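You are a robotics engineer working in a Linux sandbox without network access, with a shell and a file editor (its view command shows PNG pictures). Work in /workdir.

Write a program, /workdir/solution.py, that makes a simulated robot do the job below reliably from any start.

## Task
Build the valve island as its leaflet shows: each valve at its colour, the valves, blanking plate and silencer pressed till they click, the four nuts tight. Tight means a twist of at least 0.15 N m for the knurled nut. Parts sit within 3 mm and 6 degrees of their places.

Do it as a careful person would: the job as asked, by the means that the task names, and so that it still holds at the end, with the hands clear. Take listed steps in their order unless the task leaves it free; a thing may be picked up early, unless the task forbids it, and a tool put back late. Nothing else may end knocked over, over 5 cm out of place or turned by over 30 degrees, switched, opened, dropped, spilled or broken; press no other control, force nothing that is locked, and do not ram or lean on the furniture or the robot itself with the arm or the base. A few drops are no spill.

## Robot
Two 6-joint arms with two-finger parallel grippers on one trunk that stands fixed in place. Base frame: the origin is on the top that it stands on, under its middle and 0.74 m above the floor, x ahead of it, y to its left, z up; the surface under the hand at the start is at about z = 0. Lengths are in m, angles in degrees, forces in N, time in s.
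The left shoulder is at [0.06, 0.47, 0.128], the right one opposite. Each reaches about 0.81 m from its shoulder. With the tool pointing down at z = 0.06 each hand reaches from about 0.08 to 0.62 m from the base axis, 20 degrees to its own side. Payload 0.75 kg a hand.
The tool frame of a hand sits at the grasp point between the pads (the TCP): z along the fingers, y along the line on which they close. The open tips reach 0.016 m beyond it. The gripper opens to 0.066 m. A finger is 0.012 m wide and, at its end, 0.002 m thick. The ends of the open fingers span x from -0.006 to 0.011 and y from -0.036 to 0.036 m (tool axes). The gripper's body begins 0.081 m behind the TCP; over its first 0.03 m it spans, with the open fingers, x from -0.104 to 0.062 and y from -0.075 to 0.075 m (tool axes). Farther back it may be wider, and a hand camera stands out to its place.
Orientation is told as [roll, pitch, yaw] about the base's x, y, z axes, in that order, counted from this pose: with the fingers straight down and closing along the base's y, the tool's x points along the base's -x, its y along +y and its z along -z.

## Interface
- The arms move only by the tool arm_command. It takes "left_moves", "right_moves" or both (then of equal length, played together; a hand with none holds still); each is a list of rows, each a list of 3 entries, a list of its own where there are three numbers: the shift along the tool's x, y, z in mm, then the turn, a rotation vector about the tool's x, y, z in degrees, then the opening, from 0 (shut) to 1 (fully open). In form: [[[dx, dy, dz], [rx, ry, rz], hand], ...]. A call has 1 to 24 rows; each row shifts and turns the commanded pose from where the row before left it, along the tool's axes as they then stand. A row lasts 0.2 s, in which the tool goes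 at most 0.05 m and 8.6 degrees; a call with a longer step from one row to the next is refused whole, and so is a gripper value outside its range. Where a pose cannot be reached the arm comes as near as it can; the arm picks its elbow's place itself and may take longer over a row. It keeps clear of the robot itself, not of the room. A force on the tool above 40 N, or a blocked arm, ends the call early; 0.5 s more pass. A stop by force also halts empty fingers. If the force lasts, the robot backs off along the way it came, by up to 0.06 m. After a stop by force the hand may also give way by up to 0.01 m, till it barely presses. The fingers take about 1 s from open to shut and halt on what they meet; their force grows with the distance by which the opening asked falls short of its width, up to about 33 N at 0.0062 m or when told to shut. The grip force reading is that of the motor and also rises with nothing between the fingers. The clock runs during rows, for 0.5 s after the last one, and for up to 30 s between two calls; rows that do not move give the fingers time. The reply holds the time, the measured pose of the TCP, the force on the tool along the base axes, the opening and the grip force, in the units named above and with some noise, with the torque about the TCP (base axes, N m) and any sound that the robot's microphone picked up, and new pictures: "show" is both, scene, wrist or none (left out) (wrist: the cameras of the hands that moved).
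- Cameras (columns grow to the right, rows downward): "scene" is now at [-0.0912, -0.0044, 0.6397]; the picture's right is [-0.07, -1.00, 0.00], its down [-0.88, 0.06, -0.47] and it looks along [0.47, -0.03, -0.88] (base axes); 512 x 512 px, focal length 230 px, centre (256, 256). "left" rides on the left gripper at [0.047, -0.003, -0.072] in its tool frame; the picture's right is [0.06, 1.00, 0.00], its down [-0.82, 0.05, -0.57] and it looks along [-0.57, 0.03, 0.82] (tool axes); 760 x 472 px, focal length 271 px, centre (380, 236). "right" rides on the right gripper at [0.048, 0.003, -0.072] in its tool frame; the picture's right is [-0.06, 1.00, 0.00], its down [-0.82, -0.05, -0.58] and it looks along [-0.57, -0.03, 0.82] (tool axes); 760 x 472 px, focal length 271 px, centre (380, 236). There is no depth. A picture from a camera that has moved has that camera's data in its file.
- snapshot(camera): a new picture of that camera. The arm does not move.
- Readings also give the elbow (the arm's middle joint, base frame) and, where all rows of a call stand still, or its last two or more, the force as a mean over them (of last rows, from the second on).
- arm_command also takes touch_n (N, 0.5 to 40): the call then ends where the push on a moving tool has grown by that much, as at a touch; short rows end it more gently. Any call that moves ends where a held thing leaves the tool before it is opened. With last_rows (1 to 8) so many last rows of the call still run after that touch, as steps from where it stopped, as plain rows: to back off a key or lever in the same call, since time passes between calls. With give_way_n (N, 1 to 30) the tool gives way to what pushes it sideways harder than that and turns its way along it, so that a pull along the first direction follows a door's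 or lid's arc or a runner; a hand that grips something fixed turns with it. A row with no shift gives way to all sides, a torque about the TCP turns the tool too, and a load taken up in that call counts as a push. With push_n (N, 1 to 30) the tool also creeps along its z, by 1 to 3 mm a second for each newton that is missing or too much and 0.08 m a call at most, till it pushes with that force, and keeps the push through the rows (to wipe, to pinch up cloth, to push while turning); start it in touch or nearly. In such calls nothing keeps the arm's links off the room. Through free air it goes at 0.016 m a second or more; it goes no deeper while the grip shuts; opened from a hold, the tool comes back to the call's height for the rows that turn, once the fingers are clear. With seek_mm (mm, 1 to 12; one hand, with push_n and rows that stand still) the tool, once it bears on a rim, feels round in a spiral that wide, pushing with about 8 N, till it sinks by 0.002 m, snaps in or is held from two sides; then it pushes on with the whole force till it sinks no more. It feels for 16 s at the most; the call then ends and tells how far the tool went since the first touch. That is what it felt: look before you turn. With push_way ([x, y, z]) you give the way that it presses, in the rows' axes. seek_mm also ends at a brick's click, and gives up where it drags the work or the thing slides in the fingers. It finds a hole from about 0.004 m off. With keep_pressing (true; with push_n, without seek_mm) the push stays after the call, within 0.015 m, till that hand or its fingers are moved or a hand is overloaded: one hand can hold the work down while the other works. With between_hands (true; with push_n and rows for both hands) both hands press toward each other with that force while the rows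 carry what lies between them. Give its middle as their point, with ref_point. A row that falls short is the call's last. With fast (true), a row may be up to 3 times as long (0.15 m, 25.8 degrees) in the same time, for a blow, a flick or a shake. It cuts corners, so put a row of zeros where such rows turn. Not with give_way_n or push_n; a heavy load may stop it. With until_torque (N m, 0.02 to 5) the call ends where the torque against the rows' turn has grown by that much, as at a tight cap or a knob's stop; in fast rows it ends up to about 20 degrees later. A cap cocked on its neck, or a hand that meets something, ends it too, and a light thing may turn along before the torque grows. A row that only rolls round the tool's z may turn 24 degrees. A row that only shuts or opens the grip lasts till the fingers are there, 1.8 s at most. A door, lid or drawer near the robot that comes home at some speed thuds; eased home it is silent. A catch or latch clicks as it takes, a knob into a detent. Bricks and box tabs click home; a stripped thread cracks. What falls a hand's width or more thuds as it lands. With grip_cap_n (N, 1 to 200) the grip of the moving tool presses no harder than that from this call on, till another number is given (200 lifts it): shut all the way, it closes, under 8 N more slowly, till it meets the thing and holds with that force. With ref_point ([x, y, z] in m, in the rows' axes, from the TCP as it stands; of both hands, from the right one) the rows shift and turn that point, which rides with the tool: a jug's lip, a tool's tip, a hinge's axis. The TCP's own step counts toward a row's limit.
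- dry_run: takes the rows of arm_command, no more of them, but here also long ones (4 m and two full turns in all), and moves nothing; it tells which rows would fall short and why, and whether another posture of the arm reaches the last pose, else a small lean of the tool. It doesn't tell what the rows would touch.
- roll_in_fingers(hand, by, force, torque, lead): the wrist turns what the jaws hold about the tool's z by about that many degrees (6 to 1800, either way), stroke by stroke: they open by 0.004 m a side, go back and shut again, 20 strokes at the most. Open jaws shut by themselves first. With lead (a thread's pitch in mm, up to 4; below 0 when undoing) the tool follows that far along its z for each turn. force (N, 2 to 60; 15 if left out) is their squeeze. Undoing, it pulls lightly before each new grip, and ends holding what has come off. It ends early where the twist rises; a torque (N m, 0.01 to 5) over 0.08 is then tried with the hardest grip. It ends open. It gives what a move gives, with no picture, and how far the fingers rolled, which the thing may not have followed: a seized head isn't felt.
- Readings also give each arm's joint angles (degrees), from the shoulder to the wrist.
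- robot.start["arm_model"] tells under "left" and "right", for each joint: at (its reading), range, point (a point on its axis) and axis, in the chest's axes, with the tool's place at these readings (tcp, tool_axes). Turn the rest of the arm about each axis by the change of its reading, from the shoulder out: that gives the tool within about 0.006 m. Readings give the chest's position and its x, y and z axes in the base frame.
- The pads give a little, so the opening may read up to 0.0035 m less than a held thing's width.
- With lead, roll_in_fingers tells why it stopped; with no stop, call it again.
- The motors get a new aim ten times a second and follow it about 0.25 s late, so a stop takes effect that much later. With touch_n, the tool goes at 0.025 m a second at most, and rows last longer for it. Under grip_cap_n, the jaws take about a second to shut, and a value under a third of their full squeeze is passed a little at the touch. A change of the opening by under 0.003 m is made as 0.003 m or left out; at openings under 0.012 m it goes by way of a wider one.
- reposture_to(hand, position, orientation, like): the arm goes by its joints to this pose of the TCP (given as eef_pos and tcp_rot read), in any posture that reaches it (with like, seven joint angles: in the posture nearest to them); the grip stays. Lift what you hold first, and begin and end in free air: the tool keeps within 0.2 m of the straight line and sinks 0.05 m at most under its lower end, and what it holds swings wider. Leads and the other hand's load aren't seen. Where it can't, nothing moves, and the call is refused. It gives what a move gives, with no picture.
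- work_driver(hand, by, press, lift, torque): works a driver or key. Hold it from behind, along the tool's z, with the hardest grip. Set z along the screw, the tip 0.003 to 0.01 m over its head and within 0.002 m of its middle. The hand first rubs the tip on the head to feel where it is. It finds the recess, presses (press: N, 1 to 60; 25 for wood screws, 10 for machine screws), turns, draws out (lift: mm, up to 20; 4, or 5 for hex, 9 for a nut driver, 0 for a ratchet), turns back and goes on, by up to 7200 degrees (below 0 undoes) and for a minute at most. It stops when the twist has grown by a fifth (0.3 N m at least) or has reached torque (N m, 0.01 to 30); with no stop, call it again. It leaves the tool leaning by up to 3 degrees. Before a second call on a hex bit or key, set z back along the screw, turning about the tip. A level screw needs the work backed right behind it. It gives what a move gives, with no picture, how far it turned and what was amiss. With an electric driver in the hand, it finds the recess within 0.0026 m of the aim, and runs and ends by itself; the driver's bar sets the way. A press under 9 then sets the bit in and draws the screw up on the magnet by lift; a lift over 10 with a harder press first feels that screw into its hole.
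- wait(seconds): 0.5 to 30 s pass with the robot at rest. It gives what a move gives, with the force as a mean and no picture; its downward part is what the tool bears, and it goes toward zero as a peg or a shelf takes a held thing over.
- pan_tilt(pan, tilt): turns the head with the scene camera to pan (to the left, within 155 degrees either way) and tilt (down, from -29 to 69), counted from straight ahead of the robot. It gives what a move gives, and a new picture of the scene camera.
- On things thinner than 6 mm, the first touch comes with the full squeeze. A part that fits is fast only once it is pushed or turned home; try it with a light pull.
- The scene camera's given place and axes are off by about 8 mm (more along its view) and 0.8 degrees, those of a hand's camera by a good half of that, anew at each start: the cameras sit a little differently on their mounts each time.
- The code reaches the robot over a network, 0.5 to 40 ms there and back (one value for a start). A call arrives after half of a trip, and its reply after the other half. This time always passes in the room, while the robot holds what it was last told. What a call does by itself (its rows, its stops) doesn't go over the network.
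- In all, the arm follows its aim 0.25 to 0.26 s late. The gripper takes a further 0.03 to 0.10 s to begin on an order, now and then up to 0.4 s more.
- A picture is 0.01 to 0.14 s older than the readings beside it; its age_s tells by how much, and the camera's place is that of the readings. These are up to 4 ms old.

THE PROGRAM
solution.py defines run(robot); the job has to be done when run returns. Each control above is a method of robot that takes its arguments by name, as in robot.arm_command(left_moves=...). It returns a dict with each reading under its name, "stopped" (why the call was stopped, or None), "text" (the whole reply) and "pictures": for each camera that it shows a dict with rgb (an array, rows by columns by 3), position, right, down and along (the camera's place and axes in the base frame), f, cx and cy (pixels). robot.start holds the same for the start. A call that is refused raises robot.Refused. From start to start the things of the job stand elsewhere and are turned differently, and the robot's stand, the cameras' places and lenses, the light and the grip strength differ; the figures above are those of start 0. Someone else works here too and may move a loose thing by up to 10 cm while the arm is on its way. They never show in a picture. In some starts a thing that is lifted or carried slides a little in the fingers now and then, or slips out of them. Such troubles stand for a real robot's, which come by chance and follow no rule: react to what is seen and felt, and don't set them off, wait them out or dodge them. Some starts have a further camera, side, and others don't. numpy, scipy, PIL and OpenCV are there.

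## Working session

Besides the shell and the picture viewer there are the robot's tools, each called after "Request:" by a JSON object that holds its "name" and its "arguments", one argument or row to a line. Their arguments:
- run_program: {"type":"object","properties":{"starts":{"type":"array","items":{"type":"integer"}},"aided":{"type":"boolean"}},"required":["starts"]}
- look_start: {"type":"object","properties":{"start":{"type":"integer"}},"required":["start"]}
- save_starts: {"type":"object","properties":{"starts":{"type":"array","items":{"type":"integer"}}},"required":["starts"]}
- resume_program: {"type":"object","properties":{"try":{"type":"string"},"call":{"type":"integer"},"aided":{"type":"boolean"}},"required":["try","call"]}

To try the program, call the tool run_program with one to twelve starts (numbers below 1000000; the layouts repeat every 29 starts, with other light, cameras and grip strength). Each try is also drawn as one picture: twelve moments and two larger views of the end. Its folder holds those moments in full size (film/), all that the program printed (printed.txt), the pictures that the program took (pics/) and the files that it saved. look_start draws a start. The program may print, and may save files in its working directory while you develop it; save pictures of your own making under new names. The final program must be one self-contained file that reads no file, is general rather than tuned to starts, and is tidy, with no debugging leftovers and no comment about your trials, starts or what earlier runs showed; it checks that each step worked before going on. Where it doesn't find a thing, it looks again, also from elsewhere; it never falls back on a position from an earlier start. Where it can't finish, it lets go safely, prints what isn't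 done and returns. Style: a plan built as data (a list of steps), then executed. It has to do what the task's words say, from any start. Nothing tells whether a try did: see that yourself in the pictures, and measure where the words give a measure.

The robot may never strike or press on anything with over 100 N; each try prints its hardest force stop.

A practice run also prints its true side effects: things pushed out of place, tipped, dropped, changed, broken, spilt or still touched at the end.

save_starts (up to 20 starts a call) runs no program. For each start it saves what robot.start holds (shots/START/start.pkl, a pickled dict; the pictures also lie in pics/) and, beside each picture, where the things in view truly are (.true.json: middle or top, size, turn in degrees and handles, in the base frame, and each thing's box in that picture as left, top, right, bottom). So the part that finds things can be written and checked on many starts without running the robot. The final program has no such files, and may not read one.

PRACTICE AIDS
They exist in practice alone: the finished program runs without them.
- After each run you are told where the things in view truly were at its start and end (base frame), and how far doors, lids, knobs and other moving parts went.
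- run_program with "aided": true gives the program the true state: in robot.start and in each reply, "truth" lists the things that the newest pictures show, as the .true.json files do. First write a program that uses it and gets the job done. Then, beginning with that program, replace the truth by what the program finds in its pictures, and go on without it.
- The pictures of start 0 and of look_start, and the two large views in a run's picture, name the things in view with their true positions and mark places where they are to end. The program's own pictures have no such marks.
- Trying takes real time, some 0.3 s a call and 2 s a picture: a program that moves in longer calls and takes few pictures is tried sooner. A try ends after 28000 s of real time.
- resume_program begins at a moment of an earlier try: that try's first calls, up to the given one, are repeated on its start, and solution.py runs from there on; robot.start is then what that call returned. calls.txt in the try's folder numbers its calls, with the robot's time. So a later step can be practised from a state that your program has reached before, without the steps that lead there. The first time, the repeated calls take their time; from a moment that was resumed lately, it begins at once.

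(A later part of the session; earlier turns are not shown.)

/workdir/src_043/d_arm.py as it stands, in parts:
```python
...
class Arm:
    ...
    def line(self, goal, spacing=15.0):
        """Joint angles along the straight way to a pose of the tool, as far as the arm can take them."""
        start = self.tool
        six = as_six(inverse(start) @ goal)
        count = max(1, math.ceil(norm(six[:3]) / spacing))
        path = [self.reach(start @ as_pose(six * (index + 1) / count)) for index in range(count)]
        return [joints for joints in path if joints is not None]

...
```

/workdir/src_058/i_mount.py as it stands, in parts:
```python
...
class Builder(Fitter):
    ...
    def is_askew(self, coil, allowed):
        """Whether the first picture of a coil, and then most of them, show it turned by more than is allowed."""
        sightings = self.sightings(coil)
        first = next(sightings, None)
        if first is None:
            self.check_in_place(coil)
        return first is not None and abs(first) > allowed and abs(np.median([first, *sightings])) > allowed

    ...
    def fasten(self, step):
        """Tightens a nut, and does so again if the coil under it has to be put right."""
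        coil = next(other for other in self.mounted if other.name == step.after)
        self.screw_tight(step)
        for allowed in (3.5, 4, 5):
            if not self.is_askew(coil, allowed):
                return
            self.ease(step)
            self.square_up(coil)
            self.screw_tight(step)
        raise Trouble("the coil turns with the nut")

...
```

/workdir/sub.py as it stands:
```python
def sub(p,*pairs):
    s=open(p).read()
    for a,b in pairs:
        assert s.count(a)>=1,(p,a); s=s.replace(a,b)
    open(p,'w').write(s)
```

```bash
cd /workdir && python - <<'E'
from sub import sub
sub('src/i_mount.py',
('''        """Whether the first picture of a coil, and then most of them, show it turned by more than is allowed."""''',
 '''        """Whether most pictures of a coil show it turned by more than is allowed; one will do if that is well in line."""'''),
('''abs(first) > allowed and abs(np.median''','''abs(first) > 1.8 and abs(np.median'''),
('''for allowed in (3.5, 4, 5):''','''for allowed in (3.2, 3.5, 4, 4.5):'''))
E
sh show.sh 058_start91 "STEP green valve" 45; echo ....; sh show.sh 058_start92 "STEP red coil" 40
```

```text
#31 STEP green valve
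#32 identify [130 85 0] green valve [128 85 15] [1 8.8] 0.71
 identify [46 40 0] coil [19 35 14] [0 6.4] 0.23
move green valve [128 85 15] left 27.4 9 lean 30 [145 25 0]
#33 identify [54 34 0] blanking plate [37 31 10] [0 6.8] 0.23
#34 near 0.79 [1.2 -0.1 0.3 0 -1.2 -0.2]
TROUBLE green valve the left arm is at the end of its reach
#35 manifold 0.92 0.99 [319 -97]
#36 identify [128 81 0] green valve [127 81 15] [1 8.3] 0.68
 identify [62 28 0] green valve [44 41 23] [0 6.9] 0.14
move green valve [127 81 15] left 27.1 9 lean 29 [145 25 0]
#38 near 0.84 [0.1 0 -0.2 -0.1 -0.3 0]
#39 gripped 0.9 91 [-0.1 0.1 -0.9 -0.3 0.2 -0.3]
#40 slid? 0.67 0.53 [-9.2 -0.2 -1 -0.4 11.6 -0.2] held 0.67 74 [-0.9 0.1 -0.4 0.1 0.7 -0.3]
move green valve [145 24 36] right 3.9 30 lean 15 None
#41 identify [172 46 0] green valve [127 39 36] [0 0.1] 0.13
#42 near 0.71 [0 0 0 -0.3 -0.1 0.1]
#43 gripped 0.7 139 [-0.2 0.2 0.2 0 0.1 -0.2]
#44 slid? 0.42 0.8 [0.1 2.4 -7.3 6.7 -0.1 0.2] held 0.8 212 [0.1 2.4 -7.3 6.7 -0.1 0.2] island 0.82 221 [-0.4 0.2 -0.2 0 0 -0.1] rel [0.4 2.7 21.6 7 0.1 0.2]
#45 held 0.84 222 [0 0 0 0.1 0 0] island 0.79 202 [-0.4 0.1 -0.1 0 0 0] rel [-0.7 1.6 14.6 0.5 0.2 -0.5]
 entry [0.1 0.8 14 0.1 -0.1 0.1]
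 down green valve [0.3 -0.5 1.2 -0.3 0 -0.1]
 ! 333.1 | heard: snap ([322.9, -159.2, 74.0], [0.7, 2.9, 27.5], 29.3)
 pressed 20 [0.7 2.9 27.5] 1 [322.9 -159.2 74]
MARK green_valve 338.9
STEP yellow valve
#46 identify [200 367 0] yellow valve [199 370 15] [1 8.7] 0.83
move yellow valve [199 370 15] left 52.2 60 lean 15 [214 360 15]
#48 near 0.86 [0.3 0 -0.1 -0.1 -0.2 0.1]
#49 gripped 0.8 222 [0 0.1 -0.2 -0.1 0.5 0]
#50 held 0.94 267 [0.1 0 0 -0.1 -0.2 0]
move yellow valve [222 324 15] left 26.1 9 lean 30 [170 75 0]
#52 near 0.7 [0.3 0.1 -0.2 0.1 -0.3 -0.2]
#53 gripped 0.72 205 [0.6 -0.2 -2.2 0.4 -0.4 -0.2]
#54 held 0.94 282 [-0.3 0.1 0 0.1 0.1 0]
move yellow valve [172 74 36] right 3.9 30 lean 15 None
#55 identify [210 90 0] blue valve [248 56 36] [0 0.2] 0.19
 identify [66 6 0] silencer [29 -60 9] [1 6.6] 0.52
#56 near 0.72 [-0.2 0.3 -0.1 -0.3 0 -0.4]
#57 gripped 0.74 131 [-0.8 0.4 0.7 -0.2 -0.1 0.1]
#58 slid? 0.71 0.89 [-0.1 0.6 -2.8 2 0.1 -0.1] held 0.89 230 [-0.1 0.6 -2.8 2 0.1 -0.1] island 0.77 254 [-0.6 0.3 -0.4 0 0.1 -0.1] rel [-1.3 0.5 25.7 2.2 0.3 -0.1]
#59 held 0.91 236 [0 0 0 0 0 0] island 0.69 188 [-0.1 0 -0.1 0 0 -0.1] rel [-0.9 0.2 15.1 0.2 0.2 0.1]
 entry [-0.2 -0.2 13.6 -0.1 0.1 -0.2]
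 down yellow valve [0.5 0.1 2 -0.3 0.1 0.1]
 ! 448.6 | heard: snap ([318.9, -111.2, 67.3], [5.5, 7.5, 27.7], 29.3)
....
#77 STEP red coil
#78 identify [92 -237 0] coil [90 -237 14] [1 7.3] 0.59
move coil [90 -237 14] right 5.6 28 lean 0 [75 -103 0]
#79 identify [184 -254 0] coil [209 -271 14] [0 3.4] 0.09
#80 near 0.78 [0.3 -0.2 -0.1 -0.1 -0.1 -1]
#81 gripped 0.69 100 [-0.1 -0.2 -0.6 0.2 0.2 -0.6]
#82 slid? 0.5 0.83 [0.2 -0.3 -3.6 -1.5 -0.4 0.3] held 0.83 125 [0.2 -0.3 -3.6 -1.5 -0.4 0.3]
move coil [68 -99 14] left 0.7 28 lean 0 None
TROUBLE red coil there is no room to come near
#83 manifold 0.85 0.95 [295 -20]
#84 identify [70 -98 0] coil [67 -99 14] [1 7.7] 0.72
 identify [50 16 0] coil [8 59 14] [0 6.3] 0.37
move coil [67 -99 14] left 8.0 28 lean 0 None
#85 identify [156 -18 0] silencer [92 -56 9] [0 0] 0.04
#86 near 0.84 [0.4 -0.1 -0.1 -0.2 0 0.3]
#87 gripped 0.8 118 [0.3 0.1 -0.2 0.1 0 -0.1]
#88 held 0.83 115 [0 -1 -1.1 -3.2 0.1 0] island 0.71 303 [-0.6 -0.3 0.1 0 0.1 -0.2] rel [1.2 -1.6 56.7 -3.4 0 0.1]
#89 held 0.88 123 [0 0 -0.2 -0.3 0 0] island 0.7 252 [-0.6 -0.3 0.4 0 0 -0.2] rel [-0.2 -2.3 45.6 -0.7 0.1 0.3]
 entry [-0.3 -0.2 45 0 -0.1 0.1]
 down coil [0 0.1 -0.3 0.1 0.1 0]
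#90 island 0.73 379 [-0.4 -0.4 0.2 0 0 -0.2]
 present 0.98 1.94 -0.74
MARK red_coil 680.2
STEP green coil
#91 identify [217 -265 0] coil [217 -268 14] [1 7.8] 0.73
 identify [274 -319 0] coil [275 -322 14] [1 8.3] 0.74
#92 identify [315 -241 0] coil [316 -243 14] [1 7.9] 0.77
 identify [379 -302 0] holder [380 -304 9] [1 8.8] 0.67
move coil [316 -243 14] right 3.0 28 lean 0 None
#94 near 0.76 [-0.5 -0.2 -0.4 0 0.1 0.2]
#95 gripped 0.7 101 [0.7 -0.3 -0.4 -0.1 0 0]
 ! 709.7 | stopped in row 5 (right hand): the held thing left the tool ([327.2, -213.3, 133.3], [-5.9, -4.8, -1.8], 0.0)
TROUBLE green coil the right arm was stopped in row 5 (right hand): the held thing left the tool
#96 manifold 0.85 0.94 [295 -20]
#97 identify [219 -267 0] coil [217 -267 14] [1 7.8] 0.71
#98 identify [327 -201 0] coil [327 -202 14] [1 7.8] 0.69
#99 identify [274 -319 0] coil [275 -323 14] [1 7.8] 0.66
move coil [327 -202 14] right 3.0 28 lean 0 None
#101 near 0.74 [-0.4 -0.3 -0.3 0 0.1 0.2]
#102 gripped 0.72 104 [1.2 -0.4 -0.2 -0.1 0 0.2]
```

```bash
cd /workdir && cat src/d_arm.py
```

```text
# ---------------------------------------------------------------- one arm

FULL_GAP = 66.0
NEAR_ENOUGH = np.radians([0.03, 0.1, 0.07, 0.1, 0.1, 0.15])  # a joint isn't moved for less
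RUN_UP = np.radians([0.15, 0.3, 0.3, 0.3, 0.3, 0.3])  # after so much, a joint's friction has settled
STIFFNESS = np.array([75, 240, 260, 60, 110, 15])  # in N m per radian


class Trouble(Exception):
    """A step went otherwise than meant; it is looked at again and repeated."""


def lag(joints, way):
    """How far weight and friction keep each joint from its aim after a move that way (1, -1, or 0 for midway)."""
    out = norm(chain(pose(), joints)[2][:2]) / 100 - 4
    middle, play = np.array([[0, -0.87 - 0.29 * out, -0.43, 0, 0, 0], [0.09, 0.64 + 0.15 * out, 0.36, 0.15, 0.14, 0.1]])
    return np.radians(middle + way * play)


class Arm:
    """Speaks in true poses: the readings are corrected by the joints' offsets and the camera's true mount."""

    def __init__(self, robot, side):
        self.robot, self.side = robot, side
        self.shoulder, self.offsets, self.opening = SHOULDER[side], np.zeros(6), FULL_GAP
        self.clicks, self.failures, self.trim = 0, [], np.zeros(6)
        self.note(robot.start)
        self.aim = self.read
        self.told_mount = inverse(self.tool) @ told_camera(robot.start["pictures"][side])
        self.mount = self.told_mount
        self.relax()

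    def note(self, reply):
        def reading(name):
            return np.array(reply[f"{self.side}_{name}"], float)

        axes = Rotation.from_euler("xyz", reading("tcp_rot"), degrees=True).as_matrix() @ FINGERS_DOWN
        coarse = np.radians(np.delete(reading("joint angles"), 2)) * JOINT_SIGNS[self.side]
        fine = backward(SHOULDER[self.side], pose(reading("eef_pos") * 1000, axes))
        self.read = fine if np.abs(fine - coarse).max() < 0.1 else coarse
        self.gap, self.twist = float(reading("finger_gap")) * 1000, -reading("moment") @ axes[:, 2]
        self.clicks += "snap" in reply["text"]
        self.force = reading("ft_force")  # dev
        hear(reply, self)
        return reply

    @property
    def joints(self):
        return self.read + self.offsets

    @property
    def tool(self):
        return forward(self.shoulder, self.joints)

    def reach(self, tool):
        """The true joint angles for a pose of the tool, or None if the arm can't take it."""
        joints = backward(self.shoulder, tool)
        return joints if slack(joints) > 0 else None

    def raised(self, joints, height):
        """These joint angles with the tool higher: straight up if it can be, else by the shoulder alone."""
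        tool = forward(self.shoulder, joints)
        lifted = self.reach(pose(Z * height) @ tool)
        tipped = joints - np.eye(6)[1] * height / max(norm((tool - self.shoulder)[:3, 3]), 250)
        return tipped if lifted is None or np.abs(lifted - joints).max() > 1 else lifted

    def backed_off(self, tool, ways):
        """The first pose, so far back along the fingers and so far up, that is in reach; else the last one."""
        poses = [pose(Z * rise) @ tool @ pose(-Z * back) for back, rise in ways]
        return next((each for each in poses if self.reach(each) is not None), poses[-1])

    def command(self, aim):
        """Aims the motors at these readings, which lie close to the present ones."""
        tool = forward(SHOULDER[self.side], aim)
        turns = Rotation.from_matrix(tool[:3, :3] @ FINGERS_DOWN).as_euler("xyz", degrees=True)
        like = np.insert(np.degrees(aim) * JOINT_SIGNS[self.side], 2, 0)
        try:
            self.note(self.robot.reposture_to(hand=self.side, position=(tool[:3, 3] / 1000).tolist(),
                                              orientation=turns.tolist(), like=like.tolist()))
        except self.robot.Refused:
            log("refused")
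            self.send([self.row(each) for each in steps(self.aim, aim, 10)][:24])
        self.aim = aim

    def relax(self):
        """Stays where it is and stops pressing."""
        self.way = np.zeros(6)
        self.command(self.read + lag(self.read, 0))

    def send(self, rows, **options):
        return self.note(self.robot.arm_command(**{f"{self.side}_moves": rows}, **options))

    def row(self, aim):
        """The row that takes the commanded pose on to these joint readings."""
        step = as_six(inverse(forward(self.shoulder, self.aim)) @ forward(self.shoulder, aim))
        self.aim = aim
        return [step[:3].tolist(), np.degrees(step[3:]).tolist(), self.opening / FULL_GAP]

    def drive(self, aims, stride, pause=1):
        """Takes the motors' aim through these readings, a stride a row; tells why it was stopped, if it was."""
        rows = [self.row(each) for aim in aims for each in steps(self.aim, aim, stride)]
        rows += [self.row(self.aim)] * pause
        for first in range(0, len(rows), 24):
            stopped = self.send(rows[first:first + 24])["stopped"]
            if stopped:
                self.aim = self.read
                self.relax()
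                return stopped
        return None

    def aims_along(self, path):
        """The aims that take the joints through these true angles."""
        for last, joints in zip([self.joints, *path], path):
            moves = np.abs(joints - last) > NEAR_ENOUGH
            self.way = np.where(moves, np.sign(joints - last), self.way)
            yield np.where(moves, joints, last) - self.offsets + lag(joints, self.way)

    def follow(self, path, stride=30.0):
        """Goes through true joint angles."""
        self.trim = np.zeros(6)
        stopped = self.drive(self.aims_along(path), stride)
        if stopped:
            raise Trouble(f"the {self.side} arm was {stopped}")
        self.check_arrival(forward(self.shoulder, path[-1]), 15)

    def check_arrival(self, goal, within):
        if norm((self.tool - goal)[:3, 3]) > within:
            log("      short", (self.tool - goal)[:3, 3], goal[:3, 3])
            self.failures.append(goal)
            self.aim = self.read + lag(self.read, self.way)
            raise Trouble(f"the {self.side} arm didn't get where it was sent")

    def joints_for(self, tool):
        joints = backward(self.shoulder, tool)
        if slack(joints) < -0.9:
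            self.failures.append(tool)
            raise Trouble(f"the {self.side} arm is at the end of its reach")
        return joints

    def glide(self, goal):
        """Goes straight to a pose of the tool."""
        start = self.tool
        six = as_six(inverse(start) @ goal)
        count = max(1, math.ceil(norm(six[:3]) / 15), math.ceil(norm(six[3:]) / 0.1))
        path = [self.reach(start @ as_pose(six * index / count)) for index in range(1, count)]
        self.follow([joints for joints in path if joints is not None] + [self.joints_for(goal)], stride=12)

    def rise(self, height):
        """Goes up by that much, or as far as it gets."""
        self.drive(self.aims_along([self.raised(self.joints, height * share) for share in (0.25, 0.5, 0.75, 1)]), 12)

    def downward(self, tool):
        """The way that each joint turns as the tool goes down from this pose."""
        return np.where(backward(self.shoulder, pose(-Z * 5) @ tool) > backward(self.shoulder, tool), 1, -1)

    def alight(self, goal, within=0.4):
        """Comes down exactly to a pose of the tool. With the same run-up each time, friction is the same each time."""
        joints, self.way = self.joints_for(goal), self.downward(goal)
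        above = joints - self.way * np.maximum(self.way * (joints - self.raised(joints, 10)), RUN_UP)
        for count in range(7):
            self.command(above - self.offsets + lag(joints, -self.way) + self.trim)
            self.command(joints - self.offsets + lag(joints, self.way) + self.trim)
            log("      miss", (self.tool - goal)[:3, 3], np.degrees(self.joints - joints))
            self.trim = np.clip(self.trim + max(0.7 / (1 + count), 0.25) * (joints - self.joints), -0.012, 0.012)
            if norm((self.tool - goal)[:3, 3] * [1, 1, 0.4]) < within + 0.12 * count:
                break
        self.check_arrival(goal, 4)

    def lower(self, most):
        """Goes straight down by that much, or till the tool bears on something with a few newtons."""
        start, way = self.tool, self.downward(self.tool)
        lead = self.aim - self.joints + lag(self.joints, way) - lag(self.joints, self.way)
        for depth in np.linspace(0, most, math.ceil(most / 7) + 1)[1:]:
            joints = self.reach(pose(-Z * depth) @ start)
            if joints is None or self.drive([joints + lead], 3, pause=0) or (self.tool - start)[2, 3] + depth > 5:
                break
            log("      sank", round(depth, 1), (self.tool - start)[:3, 3])
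        log("      lowered", (self.tool - start)[:3, 3])
        self.relax()

    def press(self, force):
        """Presses straight down with that force for a moment, by aiming the soft joints beyond where they stand."""
        sinking = [self.tool[2, 3] - forward(self.shoulder, self.joints + each)[2, 3] for each in 1e-3 * np.eye(6)]
        torques = force * np.array(sinking)
        self.drive([self.read + torques / STIFFNESS + lag(self.read, np.sign(torques))], 14, pause=3)
        log("      pressed", force, self.force, self.clicks, self.tool[:3, 3])
        self.relax()

    def grip(self, opening):
        self.opening = min(opening, FULL_GAP)
        self.send([self.row(self.aim)] * 3)

    @property
    def wrist(self):
        return math.degrees(self.joints[5])

    def roll(self, degrees, pause=0, **options):
        """Turns the last joint alone, then stands still for some rows; tells why it was stopped, if it was."""
        count = max(1, math.ceil(abs(degrees) / 23))
        self.aim = self.aim + np.eye(6)[5] * math.radians(degrees)
        turning = [[0, 0, 0], [0, 0, degrees / count], self.opening / FULL_GAP]
        stopped = self.send([turning] * count + [self.row(self.aim)] * pause, **options)["stopped"]
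        if stopped:
            self.aim = self.read
            self.relax()
        return stopped

    def photograph(self):
        return self.robot.snapshot(camera=self.side)["pictures"][self.side]

    def view(self):
        return View(self.photograph(), self.tool @ self.mount, Body(fingers_shape(self.gap), self.tool))


def steps(start, end, stride):
    """Joint angles from after the start to the end, at most a stride and 6 degrees of the tool apart."""
    tools = [forward(pose(), start + (end - start) * share) for share in np.linspace(0, 1, 9)]
    moves = np.array([as_six(inverse(a) @ b) for a, b in zip(tools, tools[1:])])
    count = max(1, math.ceil(8 * max(norm(moves[:, :3]).max() / stride, norm(moves[:, 3:]).max() / math.radians(6))))
    return [start + (end - start) * (index + 1) / count for index in range(count)]


Sighting = namedtuple("Sighting", "arm read seen sharpness")


def calibrate(arms, sightings, manifold):
    """Sets the arms' offsets, mounts and shoulders so that all sightings of the manifold agree on where it stands.

    Gives that pose, and how badly each sighting misses it, in units of its own uncertainty.
    """
    top = pose(Z * TOP)
    carry = np.eye(6)
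    carry[:3, 3:] = TOP * np.cross(Z, np.eye(3))
    floor = np.diag(np.r_[0.2, 0.2, 0.3, np.radians([1.0, 0.25, 0.1])] ** 2)
    scatters = [carry @ np.linalg.inv(s.sharpness + 1e-4 * np.eye(6)) @ carry.T + floor for s in sightings]
    weights = [np.linalg.cholesky(np.linalg.inv(scatter)).T for scatter in scatters]
    spread = np.r_[np.radians([1.5, 0.12, 0.4, 4, 1.5, 2.5]), 3, 3, 4, np.radians([0.5] * 3), 1.5, 3, 0.3, 0.007, 0.007]

    def adopt(values):
        for arm, own in zip(arms, values[3:].reshape(-1, len(spread)) * spread):
            arm.offsets, arm.mount = own[:6], arm.told_mount @ as_pose(own[6:12])
            arm.shoulder = SHOULDER[arm.side] @ as_pose(np.r_[own[12:], 0])
        return manifold @ as_pose([values[0], values[1], 0, 0, 0, values[2] / 100])

    def misses(values):
        where = adopt(values) @ top
        cameras = [forward(s.arm.shoulder, s.read + s.arm.offsets) @ s.arm.mount for s in sightings]
        return np.concatenate([w @ as_six(inverse(camera @ s.seen @ top) @ where)
                               for w, camera, s in zip(weights, cameras, sightings)] + [values[3:], values[:3] / 50])

    result = least_squares(misses, np.zeros(3 + len(spread) * len(arms)), loss="soft_l1", f_scale=2, max_nfev=30)
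    return adopt(result.x), norm(result.fun[:6 * len(sightings)].reshape(-1, 6))
```

```bash
cd /workdir && sh build.sh && cat full.sh && sh full.sh && cat solution.py && awk 'length>120' src/i_mount.py
```

```text
cd /workdir; sh build.sh; printf "import sys; sys.path.insert(0,'/workdir')\nfrom dev import *\n" > solution.py
import sys; sys.path.insert(0,'/workdir')
from dev import *
        """Whether most pictures of a coil show it turned by more than is allowed; one will do if that is well in line."""
            log("   stroke", round(self.turns[step], 2), round(arm.twist, 2), arm.tool[:3, 3].round(1), round(arm.gap, 1))
```

```bash
cd /workdir && python - <<'E'
from sub import sub
sub('src/i_mount.py',
('''"""Whether most pictures of a coil show it turned by more than is allowed; one will do if that is well in line."""''',
 '''"""Whether most pictures of a coil show it turned by more than is allowed; one that is well in line will do."""'''))
E
sh full.sh; awk 'length>120' src/i_mount.py
```

```text
            log("   stroke", round(self.turns[step], 2), round(arm.twist, 2), arm.tool[:3, 3].round(1), round(arm.gap, 1))
```

Request:
{"name": "run_program", "arguments": {
  "starts": [99,100,101,102,103,104,105,106]
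}}

```text
start 99: the program ran to its end; ended at 1782 s after 1121 calls; force stops 0; side effects: none; picture: runs/059_start99/film.png
truly, at the start (base frame, m): valve manifold middle [0.309, -0.112, 0.025], turned -88.0 degrees; solenoid coil middle [0.398, -0.043, 0.014], turned 10.0 degrees; solenoid coil middle [0.171, -0.249, 0.014], turned -81.0 degrees; solenoid coil middle [0.185, -0.024, 0.014], turned -44.0 degrees; solenoid coil middle [0.411, -0.255, 0.014], turned -106.0 degrees; red valve middle [0.321, 0.299, 0.036], turned -65.0 degrees; knurled nut middle [0.401, 0.108, 0.007], turned -98.0 degrees; green valve middle [0.167, 0.091, 0.015], turned -61.0 degrees; knurled nut middle [0.466, 0.064, 0.007], turned -122.0 degrees; yellow valve middle [0.19, 0.273, 0.015], turned 70.0 degrees; knurled nut middle [0.478, 0.283, 0.007], turned 97.0 degrees; blue valve middle [0.33, 0.22, 0.036], turned -55.0 degrees; knurled nut middle [0.383, 0.411, 0.007], turned 110.0 degrees; silencer middle [0.323, -0.388, 0.009], turned -65.0 degrees; blanking plate middle [0.516, -0.418, 0.01], turned -117.0 degrees; valve island leaflet middle [0.629, -0.148, 0.133], turned -86.0 degrees
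truly, at the end (base frame, m): valve manifold middle [0.308, -0.111, 0.025], turned -87.0 degrees; solenoid coil middle [0.333, -0.148, 0.08], turned -88.0 degrees; solenoid coil middle [0.329, -0.052, 0.08], turned -88.0 degrees; solenoid coil middle [0.331, -0.1, 0.08], turned -88.0 degrees; solenoid coil middle [0.327, -0.004, 0.08], turned -87.0 degrees; red valve middle [0.306, -0.005, 0.07], turned -87.0 degrees; knurled nut middle [0.325, -0.1, 0.101], turned 160.0 degrees; green valve middle [0.309, -0.053, 0.07], turned -88.0 degrees; knurled nut middle [0.327, -0.148, 0.101], turned 167.0 degrees; yellow valve middle [0.311, -0.101, 0.07], turned -88.0 degrees; knurled nut middle [0.32, -0.004, 0.101], turned -44.0 degrees; blue valve middle [0.313, -0.149, 0.07], turned -87.0 degrees; knurled nut middle [0.323, -0.052, 0.101], turned 130.0 degrees; silencer middle [0.326, -0.246, 0.063], turned -2.0 degrees; blanking plate middle [0.315, -0.197, 0.044], turned -87.0 degrees; silencer holder middle [0.38, -0.405, 0.009], turned -90.0 degrees

start 100: the program ran to its end; ended at 1818 s after 1162 calls; force stops 0; side effects: none; picture: runs/059_start100/film.png
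truly, at the start (base frame, m): valve manifold middle [0.341, -0.094, 0.025], turned -89.0 degrees; solenoid coil middle [0.478, -0.203, 0.014], turned 64.0 degrees; solenoid coil middle [0.32, -0.586, 0.014], turned -166.0 degrees; solenoid coil middle [0.188, -0.253, 0.014], turned 148.0 degrees; solenoid coil middle [0.399, -0.291, 0.014], turned 87.0 degrees; red valve middle [0.114, 0.225, 0.015], turned -78.0 degrees; knurled nut middle [0.464, -0.032, 0.007], turned -132.0 degrees; green valve middle [0.228, 0.04, 0.015], turned -103.0 degrees; knurled nut middle [0.354, 0.252, 0.007], turned -74.0 degrees; yellow valve middle [0.276, 0.341, 0.015], turned 119.0 degrees; knurled nut middle [0.334, 0.141, 0.007], turned 104.0 degrees; blue valve middle [0.269, 0.144, 0.036], turned -103.0 degrees; knurled nut middle [0.511, 0.309, 0.007], turned -137.0 degrees; silencer middle [0.466, -0.479, 0.009], turned 57.0 degrees; blanking plate middle [0.501, -0.401, 0.01], turned 71.0 degrees; valve island leaflet middle [0.636, -0.131, 0.133], turned -84.0 degrees
truly, at the end (base frame, m): valve manifold middle [0.34, -0.094, 0.025], turned -89.0 degrees; solenoid coil middle [0.363, -0.085, 0.08], turned -90.0 degrees; solenoid coil middle [0.361, 0.011, 0.08], turned -88.0 degrees; solenoid coil middle [0.363, -0.036, 0.08], turned -89.0 degrees; solenoid coil middle [0.364, -0.133, 0.08], turned -90.0 degrees; red valve middle [0.342, 0.011, 0.07], turned -89.0 degrees; knurled nut middle [0.357, -0.084, 0.101], turned 121.0 degrees; green valve middle [0.342, -0.037, 0.07], turned -89.0 degrees; knurled nut middle [0.356, 0.012, 0.101], turned -174.0 degrees; yellow valve middle [0.343, -0.085, 0.07], turned -89.0 degrees; knurled nut middle [0.356, -0.036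, 0.101], turned -127.0 degrees; blue valve middle [0.344, -0.133, 0.07], turned -89.0 degrees; knurled nut middle [0.358, -0.132, 0.101], turned 135.0 degrees; silencer middle [0.354, -0.231, 0.063], turned 141.0 degrees; blanking plate middle [0.345, -0.181, 0.044], turned -89.0 degrees; silencer holder middle [0.38, -0.405, 0.009], turned -90.0 degrees

start 101: the program ran to its end; ended at 2007 s after 1334 calls; force stops 0; side effects: none; picture: runs/059_start101/film.png
truly, at the start (base frame, m): valve manifold middle [0.22, -0.122, 0.025], turned -54.0 degrees; solenoid coil middle [0.461, -0.336, 0.014], turned 31.0 degrees; solenoid coil middle [0.253, -0.33, 0.014], turned 166.0 degrees; solenoid coil middle [0.215, -0.543, 0.014], turned -158.0 degrees; solenoid coil middle [0.413, -0.547, 0.014], turned -82.0 degrees; red valve middle [0.338, 0.298, 0.015], turned -48.0 degrees; knurled nut middle [0.317, 0.106, 0.007], turned 98.0 degrees; green valve middle [0.421, 0.069, 0.015], turned 166.0 degrees; knurled nut middle [0.554, 0.125, 0.007], turned 82.0 degrees; yellow valve middle [0.32, 0.423, 0.015], turned 162.0 degrees; knurled nut middle [0.556, 0.239, 0.007], turned -149.0 degrees; blue valve middle [0.241, 0.165, 0.015], turned 169.0 degrees; knurled nut middle [0.524, 0.37, 0.007], turned 51.0 degrees; silencer middle [0.338, -0.327, 0.009], turned -43.0 degrees; blanking plate middle [0.408, -0.246, 0.01], turned 38.0 degrees; valve island leaflet middle [0.622, -0.185, 0.133], turned -84.0 degrees
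truly, at the end (base frame, m): valve manifold middle [0.22, -0.122, 0.025], turned -54.0 degrees; solenoid coil middle [0.204, -0.062, 0.08], turned -54.0 degrees; solenoid coil middle [0.233, -0.1, 0.08], turned -55.0 degrees; solenoid coil middle [0.261, -0.138, 0.08], turned -53.0 degrees; solenoid coil middle [0.176, -0.024, 0.08], turned -54.0 degrees; red valve middle [0.16, -0.035, 0.07], turned -54.0 degrees; knurled nut middle [0.2, -0.065, 0.101], turned -14.0 degrees; green valve middle [0.188, -0.074, 0.07], turned -54.0 degrees; knurled nut middle [0.256, -0.143, 0.101], turned -38.0 degrees; yellow valve middle [0.217, -0.112, 0.07], turned -54.0 degrees; knurled nut middle [0.228, -0.104, 0.101], turned 83.0 degrees; blue valve middle [0.245, -0.151, 0.07], turned -54.0 degrees; knurled nut middle [0.171, -0.027, 0.101], turned 5.0 degrees; silencer middle [0.31, -0.225, 0.063], turned 177.0 degrees; blanking plate middle [0.274, -0.19, 0.044], turned -54.0 degrees; silencer holder middle [0.38, -0.405, 0.009], turned -90.0 degrees
blue coil: the coil doesn't go onto its seat

start 102: the program ran to its end; ended at 1607 s after 1057 calls; force stops 0; side effects: none; picture: runs/059_start102/film.png
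truly, at the start (base frame, m): valve manifold middle [0.248, 0.095, 0.025], turned 177.0 degrees; solenoid coil middle [0.341, -0.015, 0.014], turned -124.0 degrees; solenoid coil middle [0.283, -0.143, 0.014], turned 29.0 degrees; solenoid coil middle [0.436, -0.106, 0.014], turned -85.0 degrees; solenoid coil middle [0.268, -0.026, 0.014], turned 50.0 degrees; red valve middle [0.213, 0.405, 0.015], turned -162.0 degrees; knurled nut middle [0.324, 0.215, 0.007], turned 62.0 degrees; green valve middle [0.126, 0.216, 0.015], turned -51.0 degrees; yellow valve middle [0.295, 0.53, 0.015], turned -58.0 degrees; knurled nut middle [0.397, 0.33, 0.007], turned -95.0 degrees; blue valve middle [0.236, 0.261, 0.015], turned -141.0 degrees; knurled nut middle [0.4, 0.484, 0.007], turned 30.0 degrees; silencer middle [0.403, -0.404, 0.009], turned 123.0 degrees; blanking plate middle [0.278, -0.259, 0.01], turned 171.0 degrees; silencer holder middle [0.38, -0.305, 0.009], turned -90.0 degrees; pad middle [0.28, -0.83, 0.031], turned -90.0 degrees
truly, at the end (base frame, m): valve manifold middle [0.247, 0.096, 0.025], turned 177.0 degrees; solenoid coil middle [0.304, 0.071, 0.08], turned 175.0 degrees; solenoid coil middle [0.256, 0.073, 0.08], turned 176.0 degrees; solenoid coil middle [0.209, 0.076, 0.08], turned 179.0 degrees; solenoid coil middle [0.351, 0.068, 0.08], turned 177.0 degrees; red valve middle [0.353, 0.088, 0.07], turned 177.0 degrees; knurled nut middle [0.208, 0.081, 0.101], turned -113.0 degrees; green valve middle [0.305, 0.09, 0.07], turned 177.0 degrees; knurled nut middle [0.256, 0.079, 0.101], turned 2.0 degrees; yellow valve middle [0.257, 0.093, 0.07], turned 177.0 degrees; knurled nut middle [0.304, 0.076, 0.101], turned 90.0 degrees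; blue valve middle [0.209, 0.095, 0.07], turned 177.0 degrees; knurled nut middle [0.352, 0.074, 0.101], turned -148.0 degrees; silencer middle [0.11, 0.093, 0.063], turned -73.0 degrees; blanking plate middle [0.161, 0.098, 0.044], turned 177.0 degrees; silencer holder middle [0.38, -0.305, 0.009], turned -90.0 degrees

start 103: the program ran to its end; ended at 1674 s after 1077 calls; force stops 0; side effects: none; picture: runs/059_start103/film.png
truly, at the start (base frame, m): valve manifold middle [0.145, -0.09, 0.025], turned -90.0 degrees; solenoid coil middle [0.218, -0.515, 0.014], turned 77.0 degrees; solenoid coil middle [0.204, -0.306, 0.014], turned 169.0 degrees; solenoid coil middle [0.282, -0.097, 0.014], turned -117.0 degrees; solenoid coil middle [0.334, -0.181, 0.014], turned 137.0 degrees; red valve middle [0.094, 0.253, 0.015], turned -33.0 degrees; knurled nut middle [0.296, 0.054, 0.007], turned 102.0 degrees; green valve middle [0.335, -0.016, 0.015], turned -56.0 degrees; knurled nut middle [0.233, 0.202, 0.007], turned -3.0 degrees; yellow valve middle [0.227, 0.387, 0.015], turned -176.0 degrees; knurled nut middle [0.401, 0.196, 0.007], turned -178.0 degrees; blue valve middle [0.119, 0.154, 0.015], turned 121.0 degrees; knurled nut middle [0.391, 0.32, 0.007], turned 35.0 degrees; silencer middle [0.439, -0.43, 0.009], turned 147.0 degrees; blanking plate middle [0.326, -0.331, 0.01], turned -175.0 degrees; valve island leaflet middle [0.567, -0.056, 0.133], turned -97.0 degrees
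truly, at the end (base frame, m): valve manifold middle [0.145, -0.09, 0.025], turned -90.0 degrees; solenoid coil middle [0.168, -0.129, 0.08], turned -90.0 degrees; solenoid coil middle [0.168, -0.032, 0.08], turned -90.0 degrees; solenoid coil middle [0.168, -0.081, 0.08], turned -91.0 degrees; solenoid coil middle [0.168, 0.016, 0.08], turned -90.0 degrees; red valve middle [0.148, 0.016, 0.07], turned -91.0 degrees; knurled nut middle [0.162, -0.08, 0.101], turned 1.0 degrees; green valve middle [0.148, -0.032, 0.07], turned -90.0 degrees; knurled nut middle [0.161, -0.128, 0.101], turned 128.0 degrees; yellow valve middle [0.148, -0.08, 0.07], turned -91.0 degrees; knurled nut middle [0.162, -0.032, 0.101], turned 99.0 degrees; blue valve middle [0.147, -0.128, 0.07], turned -90.0 degrees; knurled nut middle [0.162, 0.016, 0.101], turned -39.0 degrees; silencer middle [0.155, -0.226, 0.063], turned 0.0 degrees; blanking plate middle [0.147, -0.176, 0.044], turned -90.0 degrees; silencer holder middle [0.33, -0.405, 0.009], turned -90.0 degrees

start 104: the program ran to its end; ended at 1732 s after 1178 calls; force stops 0; side effects: none; picture: runs/059_start104/film.png
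truly, at the start (base frame, m): valve manifold middle [0.289, 0.018, 0.025], turned -87.0 degrees; solenoid coil middle [0.177, 0.014, 0.014], turned -25.0 degrees; solenoid coil middle [0.273, -0.214, 0.014], turned -90.0 degrees; solenoid coil middle [0.133, -0.097, 0.014], turned -98.0 degrees; solenoid coil middle [0.1, -0.172, 0.014], turned -85.0 degrees; red valve middle [0.387, 0.288, 0.015], turned 23.0 degrees; knurled nut middle [0.33, 0.22, 0.007], turned 172.0 degrees; green valve middle [0.137, 0.174, 0.015], turned -6.0 degrees; knurled nut middle [0.261, 0.279, 0.007], turned -87.0 degrees; yellow valve middle [0.239, 0.461, 0.015], turned -58.0 degrees; knurled nut middle [0.309, 0.433, 0.007], turned 162.0 degrees; blue valve middle [0.032, 0.285, 0.015], turned -14.0 degrees; knurled nut middle [0.462, 0.371, 0.007], turned -53.0 degrees; silencer middle [0.371, -0.204, 0.009], turned 59.0 degrees; blanking plate middle [0.399, -0.088, 0.01], turned -110.0 degrees; silencer holder middle [0.33, -0.305, 0.009], turned -90.0 degrees
truly, at the end (base frame, m): valve manifold middle [0.288, 0.018, 0.025], turned -87.0 degrees; solenoid coil middle [0.308, 0.077, 0.08], turned -83.0 degrees; solenoid coil middle [0.311, 0.028, 0.08], turned -87.0 degrees; solenoid coil middle [0.306, 0.124, 0.08], turned -86.0 degrees; solenoid coil middle [0.314, -0.02, 0.08], turned -87.0 degrees; red valve middle [0.285, 0.123, 0.07], turned -87.0 degrees; knurled nut middle [0.299, 0.124, 0.101], turned 78.0 degrees; green valve middle [0.288, 0.075, 0.07], turned -87.0 degrees; knurled nut middle [0.302, 0.076, 0.101], turned -171.0 degrees; yellow valve middle [0.291, 0.027, 0.07], turned -87.0 degrees; knurled nut middle [0.308, -0.02, 0.101], turned -58.0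 degrees; blue valve middle [0.294, -0.021, 0.07], turned -87.0 degrees; knurled nut middle [0.305, 0.028, 0.101], turned -135.0 degrees; silencer middle [0.307, -0.118, 0.063], turned 147.0 degrees; blanking plate middle [0.296, -0.068, 0.044], turned -87.0 degrees; silencer holder middle [0.33, -0.305, 0.009], turned -90.0 degrees

start 105: the program ran to its end; ended at 5261 s after 1869 calls; force stops 0; side effects: none; picture: runs/059_start105/film.png
truly, at the start (base frame, m): valve manifold middle [0.244, 0.068, 0.025], turned 39.0 degrees; solenoid coil middle [0.127, -0.308, 0.014], turned -120.0 degrees; solenoid coil middle [0.465, -0.161, 0.014], turned -51.0 degrees; solenoid coil middle [0.497, -0.24, 0.014], turned -99.0 degrees; solenoid coil middle [0.253, -0.252, 0.014], turned 26.0 degrees; red valve middle [0.327, 0.367, 0.015], turned -151.0 degrees; knurled nut middle [0.433, 0.198, 0.007], turned -5.0 degrees; green valve middle [0.286, 0.254, 0.036], turned -94.0 degrees; knurled nut middle [0.387, 0.293, 0.007], turned -138.0 degrees; yellow valve middle [0.315, 0.499, 0.015], turned 162.0 degrees; knurled nut middle [0.543, 0.283, 0.007], turned -11.0 degrees; blue valve middle [0.181, 0.258, 0.036], turned -79.0 degrees; knurled nut middle [0.445, 0.381, 0.007], turned 33.0 degrees; silencer middle [0.532, -0.294, 0.009], turned -20.0 degrees; blanking plate middle [0.26, -0.142, 0.01], turned -73.0 degrees; valve island leaflet middle [0.624, 0.01, 0.133], turned -91.0 degrees
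truly, at the end (base frame, m): valve manifold middle [0.244, 0.068, 0.025], turned 39.0 degrees; solenoid coil middle [0.259, 0.11, 0.08], turned 38.0 degrees; solenoid coil middle [0.185, 0.051, 0.08], turned 38.0 degrees; solenoid coil middle [0.222, 0.08, 0.08], turned 38.0 degrees; solenoid coil middle [0.147, 0.021, 0.08], turned 38.0 degrees; red valve middle [0.16, 0.004, 0.07], turned 39.0 degrees; knurled nut middle [0.263, 0.106, 0.101], turned 41.0 degrees; green valve middle [0.197, 0.034, 0.07], turned 39.0 degrees; knurled nut middle [0.188, 0.045, 0.101], turned -95.0 degrees; yellow valve middle [0.234, 0.064, 0.07], turned 39.0 degrees; knurled nut middle [0.151, 0.015, 0.101], turned 53.0 degrees; blue valve middle [0.272, 0.095, 0.07], turned 39.0 degrees; knurled nut middle [0.226, 0.075, 0.101], turned 77.0 degrees; silencer middle [0.343, 0.163, 0.063], turned -76.0 degrees; blanking plate middle [0.337, 0.013, 0.01], turned 156.0 degrees; silencer holder middle [0.38, -0.305, 0.009], turned -90.0 degrees
blanking plate: the left arm was stopped in row 18 (left hand): the held thing left the tool; the commanded pose is now the measured one
blanking plate: the part doesn't get any nearer
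blanking plate: the part doesn't get any nearer
blanking plate: the part doesn't get any nearer
blanking plate: the part doesn't get any nearer
blanking plate: the part doesn't get any nearer
blanking plate: the part doesn't get any nearer
blanking plate: the part doesn't get any nearer
Not done: blanking plate

start 106: the program ran to its end; ended at 1835 s after 1164 calls; force stops 0; side effects: none; picture: runs/059_start106/film.png
truly, at the start (base frame, m): valve manifold middle [0.322, -0.092, 0.025], turned -90.0 degrees; solenoid coil middle [0.146, -0.185, 0.014], turned 60.0 degrees; solenoid coil middle [0.35, -0.343, 0.014], turned 66.0 degrees; solenoid coil middle [0.196, -0.121, 0.014], turned 27.0 degrees; solenoid coil middle [0.226, -0.436, 0.014], turned 42.0 degrees; red valve middle [0.103, 0.14, 0.015], turned -64.0 degrees; knurled nut middle [0.449, 0.057, 0.007], turned 155.0 degrees; green valve middle [0.21, 0.106, 0.015], turned -68.0 degrees; knurled nut middle [0.303, 0.103, 0.007], turned 20.0 degrees; yellow valve middle [0.196, 0.294, 0.015], turned 133.0 degrees; knurled nut middle [0.263, 0.317, 0.007], turned -67.0 degrees; blue valve middle [0.38, 0.131, 0.036], turned -69.0 degrees; knurled nut middle [0.368, 0.295, 0.007], turned 161.0 degrees; silencer middle [0.465, -0.386, 0.009], turned -76.0 degrees; blanking plate middle [0.43, -0.126, 0.01], turned 81.0 degrees; valve island leaflet middle [0.638, -0.119, 0.133], turned -87.0 degrees
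truly, at the end (base frame, m): valve manifold middle [0.322, -0.092, 0.025], turned -90.0 degrees; solenoid coil middle [0.345, -0.082, 0.08], turned -91.0 degrees; solenoid coil middle [0.345, -0.034, 0.08], turned -90.0 degrees; solenoid coil middle [0.345, 0.014, 0.08], turned -90.0 degrees; solenoid coil middle [0.345, -0.13, 0.08], turned -90.0 degrees; red valve middle [0.325, 0.014, 0.07], turned -91.0 degrees; knurled nut middle [0.339, 0.014, 0.101], turned 69.0 degrees; green valve middle [0.325, -0.034, 0.07], turned -90.0 degrees; knurled nut middle [0.339, -0.034, 0.101], turned 57.0 degrees; yellow valve middle [0.325, -0.082, 0.07], turned -90.0 degrees; knurled nut middle [0.339, -0.13, 0.101], turned -140.0 degrees; blue valve middle [0.325, -0.13, 0.07], turned -89.0 degrees; knurled nut middle [0.339, -0.082, 0.101], turned -112.0 degrees; silencer middle [0.333, -0.228, 0.063], turned 0.0 degrees; blanking plate middle [0.325, -0.178, 0.044], turned -90.0 degrees; silencer holder middle [0.38, -0.405, 0.009], turned -90.0 degrees
red valve: the left arm was stopped in row 16 (left hand): the held thing left the tool; the commanded pose is now the measured one
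```

```bash
cd /workdir && sh show.sh 059_start105 "STEP blanking plate" 90
```

```text
#63 STEP blanking plate
#64 identify [261 -141 0] blanking plate [261 -143 11] [1 8.6] 0.98
move blanking plate [261 -143 11] left 10.5 60 lean 15 None
#65 identify [261 -143 0] blanking plate [261 -143 10] [1 8.1] 0.81
#66 near 0.86 [0.2 -0.1 -0.3 0.3 -0.2 -0.3]
#67 gripped 0.74 128 [0.5 -2.5 0.1 -0.1 -0.6 -0.3]
 ! 501.0 | stopped in row 18 (left hand): the held thing left the tool ([310.3, 24.5, 113.2], [-3.6, 7.1, -1.6], 0.0)
TROUBLE blanking plate the left arm was stopped in row 18 (left hand): the held thing left the tool
#68 manifold 0.85 0.85 [247 72]
#69 identify [338 13 0] blanking plate [335 14 15] [1 7.3] 0.56
move blanking plate [335 14 15] right 28.7 60 lean 45 [395 25 0]
#71 identify [335 14 0] blanking plate [341 14 10] [0 7.2] 0.31
 identify [348 22 0] blanking plate [340 12 10] [0 7.2] 0.27
#73 identify [338 12 0] blanking plate [343 9 10] [1 7.7] 0.48
move blanking plate [343 9 10] left 4.2 30 lean 15 None
#74 identify [343 9 0] blanking plate [339 10 10] [0 7.3] 0.29
 identify [348 24 0] blanking plate [340 11 10] [0 7.3] 0.3
#76 identify [338 12 0] blanking plate [340 12 9] [0 7.3] 0.28
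 identify [350 26 0] coil [332 2 14] [0 6.5] 0.08
#77 identify [336 0 0] blanking plate [339 11 10] [0 7.2] 0.35
 identify [400 166 0] blue valve [371 146 36] [0 0.2] 0.25
 identify [344 40 0] coil [335 7 14] [0 6.8] 0.1
#78 identify [326 -12 0] coil [327 -3 14] [0 5.1] 0.18
#79 identify [338 14 0] blanking plate [339 11 10] [1 8.7] 0.75
 identify [354 56 0] red valve [345 20 15] [0 0.3] 0.34
move blanking plate [339 11 10] left 4.2 30 lean 15 None
#80 identify [339 11 0] blanking plate [339 11 10] [0 7.6] 0.25
 identify [350 24 0] blanking plate [340 11 10] [0 7.5] 0.21
 identify [464 16 0] silencer [495 -28 9] [0 0] 0.0
#82 identify [338 12 0] blanking plate [340 12 10] [0 7.8] 0.38
 identify [348 22 0] blanking plate [340 12 10] [0 7.7] 0.38
#83 identify [348 22 0] blanking plate [340 11 9] [0 7.9] 0.34
#85 identify [322 -4 0] blanking plate [305 12 30] [0 4.7] 0.23
#86 identify [338 10 0] blanking plate [339 12 10] [1 7.8] 0.73
 identify [60 10 0] blanking plate [70 -4 30] [0 -0.1] 0.15
move blanking plate [339 12 10] left 4.2 30 lean 15 None
#87 identify [339 12 0] blanking plate [339 12 10] [0 7.4] 0.32
 identify [344 16 0] blanking plate [339 11 10] [0 7.4] 0.3
#89 identify [338 12 0] blanking plate [339 11 10] [1 8] 0.63
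move blanking plate [339 11 10] left 4.2 30 lean 15 None
#90 identify [339 11 0] blanking plate [339 11 10] [0 7.4] 0.3
 identify [346 20 0] blanking plate [340 10 10] [0 7.4] 0.3
#92 identify [338 12 0] blanking plate [339 11 10] [1 7.9] 0.5
move blanking plate [339 11 10] left 4.2 30 lean 15 None
#93 identify [339 11 0] blanking plate [339 11 10] [0 7.6] 0.3
 identify [350 24 0] blanking plate [340 11 10] [0 7.6] 0.32
 identify [466 12 0] silencer [493 -32 9] [0 0] 0.0
#95 identify [338 12 0] blanking plate [346 13 10] [1 7] 0.54
move blanking plate [346 13 10] left 61.9 30 lean 30 [395 -15 30]
#96 identify [346 13 0] blanking plate [346 13 10] [0 6.5] 0.29
 identify [344 16 0] blanking plate [352 29 30] [0 5.7] 0.3
#98 identify [338 12 0] blanking plate [339 11 10] [1 7.9] 0.62
move blanking plate [339 11 10] left 4.2 30 lean 15 None
#99 identify [339 11 0] blanking plate [339 11 10] [0 7.5] 0.36
 identify [346 20 0] blanking plate [340 12 10] [0 7.4] 0.36
#101 identify [338 12 0] blanking plate [340 12 10] [0 7.7] 0.36
 identify [342 8 0] blanking plate [340 11 10] [0 7.7] 0.35
#102 identify [344 30 0] silencer [333 22 9] [0 6.4] 0.22
#103 identify [338 0 0] blanking plate [338 12 10] [1 7.5] 0.78
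move blanking plate [338 12 10] left 4.2 30 lean 15 None
#104 identify [338 12 0] blanking plate [340 12 10] [0 7.5] 0.37
 identify [344 16 0] blanking plate [341 13 10] [0 7.4] 0.36
#106 identify [338 13 0] blanking plate [338 11 10] [1 7.8] 0.58
move blanking plate [338 11 10] left 4.2 30 lean 15 None
#107 identify [338 11 0] blanking plate [340 11 10] [0 7.4] 0.37
 identify [338 2 0] blanking plate [340 12 10] [0 7.4] 0.36
#109 identify [338 12 0] blanking plate [342 17 10] [1 7.7] 0.6
move blanking plate [342 17 10] left 4.2 30 lean 15 None
#110 identify [342 17 0] blanking plate [340 12 10] [0 7.5] 0.28
 identify [350 24 0] blanking plate [340 11 10] [0 7.5] 0.28
 identify [466 18 0] silencer [490 -26 9] [0 0] 0.0
#112 identify [338 12 0] blanking plate [335 15 15] [1 7.2] 0.52
move blanking plate [335 15 15] right 28.7 60 lean 45 [395 25 0]
#114 identify [335 15 0] blanking plate [338 11 10] [1 7.9] 0.61
move blanking plate [338 11 10] left 4.2 30 lean 15 None
#115 identify [338 11 0] blanking plate [340 13 10] [0 7.4] 0.37
 identify [338 2 0] blanking plate [340 12 10] [0 7.5] 0.37
TROUBLE blanking plate the part doesn't get any nearer
#116 manifold 0.85 0.86 [247 72]
#117 identify [338 12 0] blanking plate [339 11 10] [1 8] 0.68
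move blanking plate [339 11 10] left 4.2 30 lean 15 None
#118 identify [339 11 0] blanking plate [339 11 10] [0 7.6] 0.29
 identify [350 24 0] blanking plate [339 11 10] [0 7.5] 0.22
 identify [464 20 0] silencer [491 -24 9] [0 0] 0.0
#120 identify [338 12 0] blanking plate [352 21 30] [1 6.5] 0.53
move blanking plate [352 21 30] left 48.4 30 lean 0 [366 -10 30]
#121 identify [352 21 0] silencer [331 22 9] [0 6.5] 0.13
 identify [410 146 0] green valve [388 157 15] [0 0.1] 0.1
 identify [366 26 0] silencer [332 22 9] [0 6.5] 0.13
#123 identify [338 12 0] blanking plate [343 9 9] [1 7.7] 0.48
```

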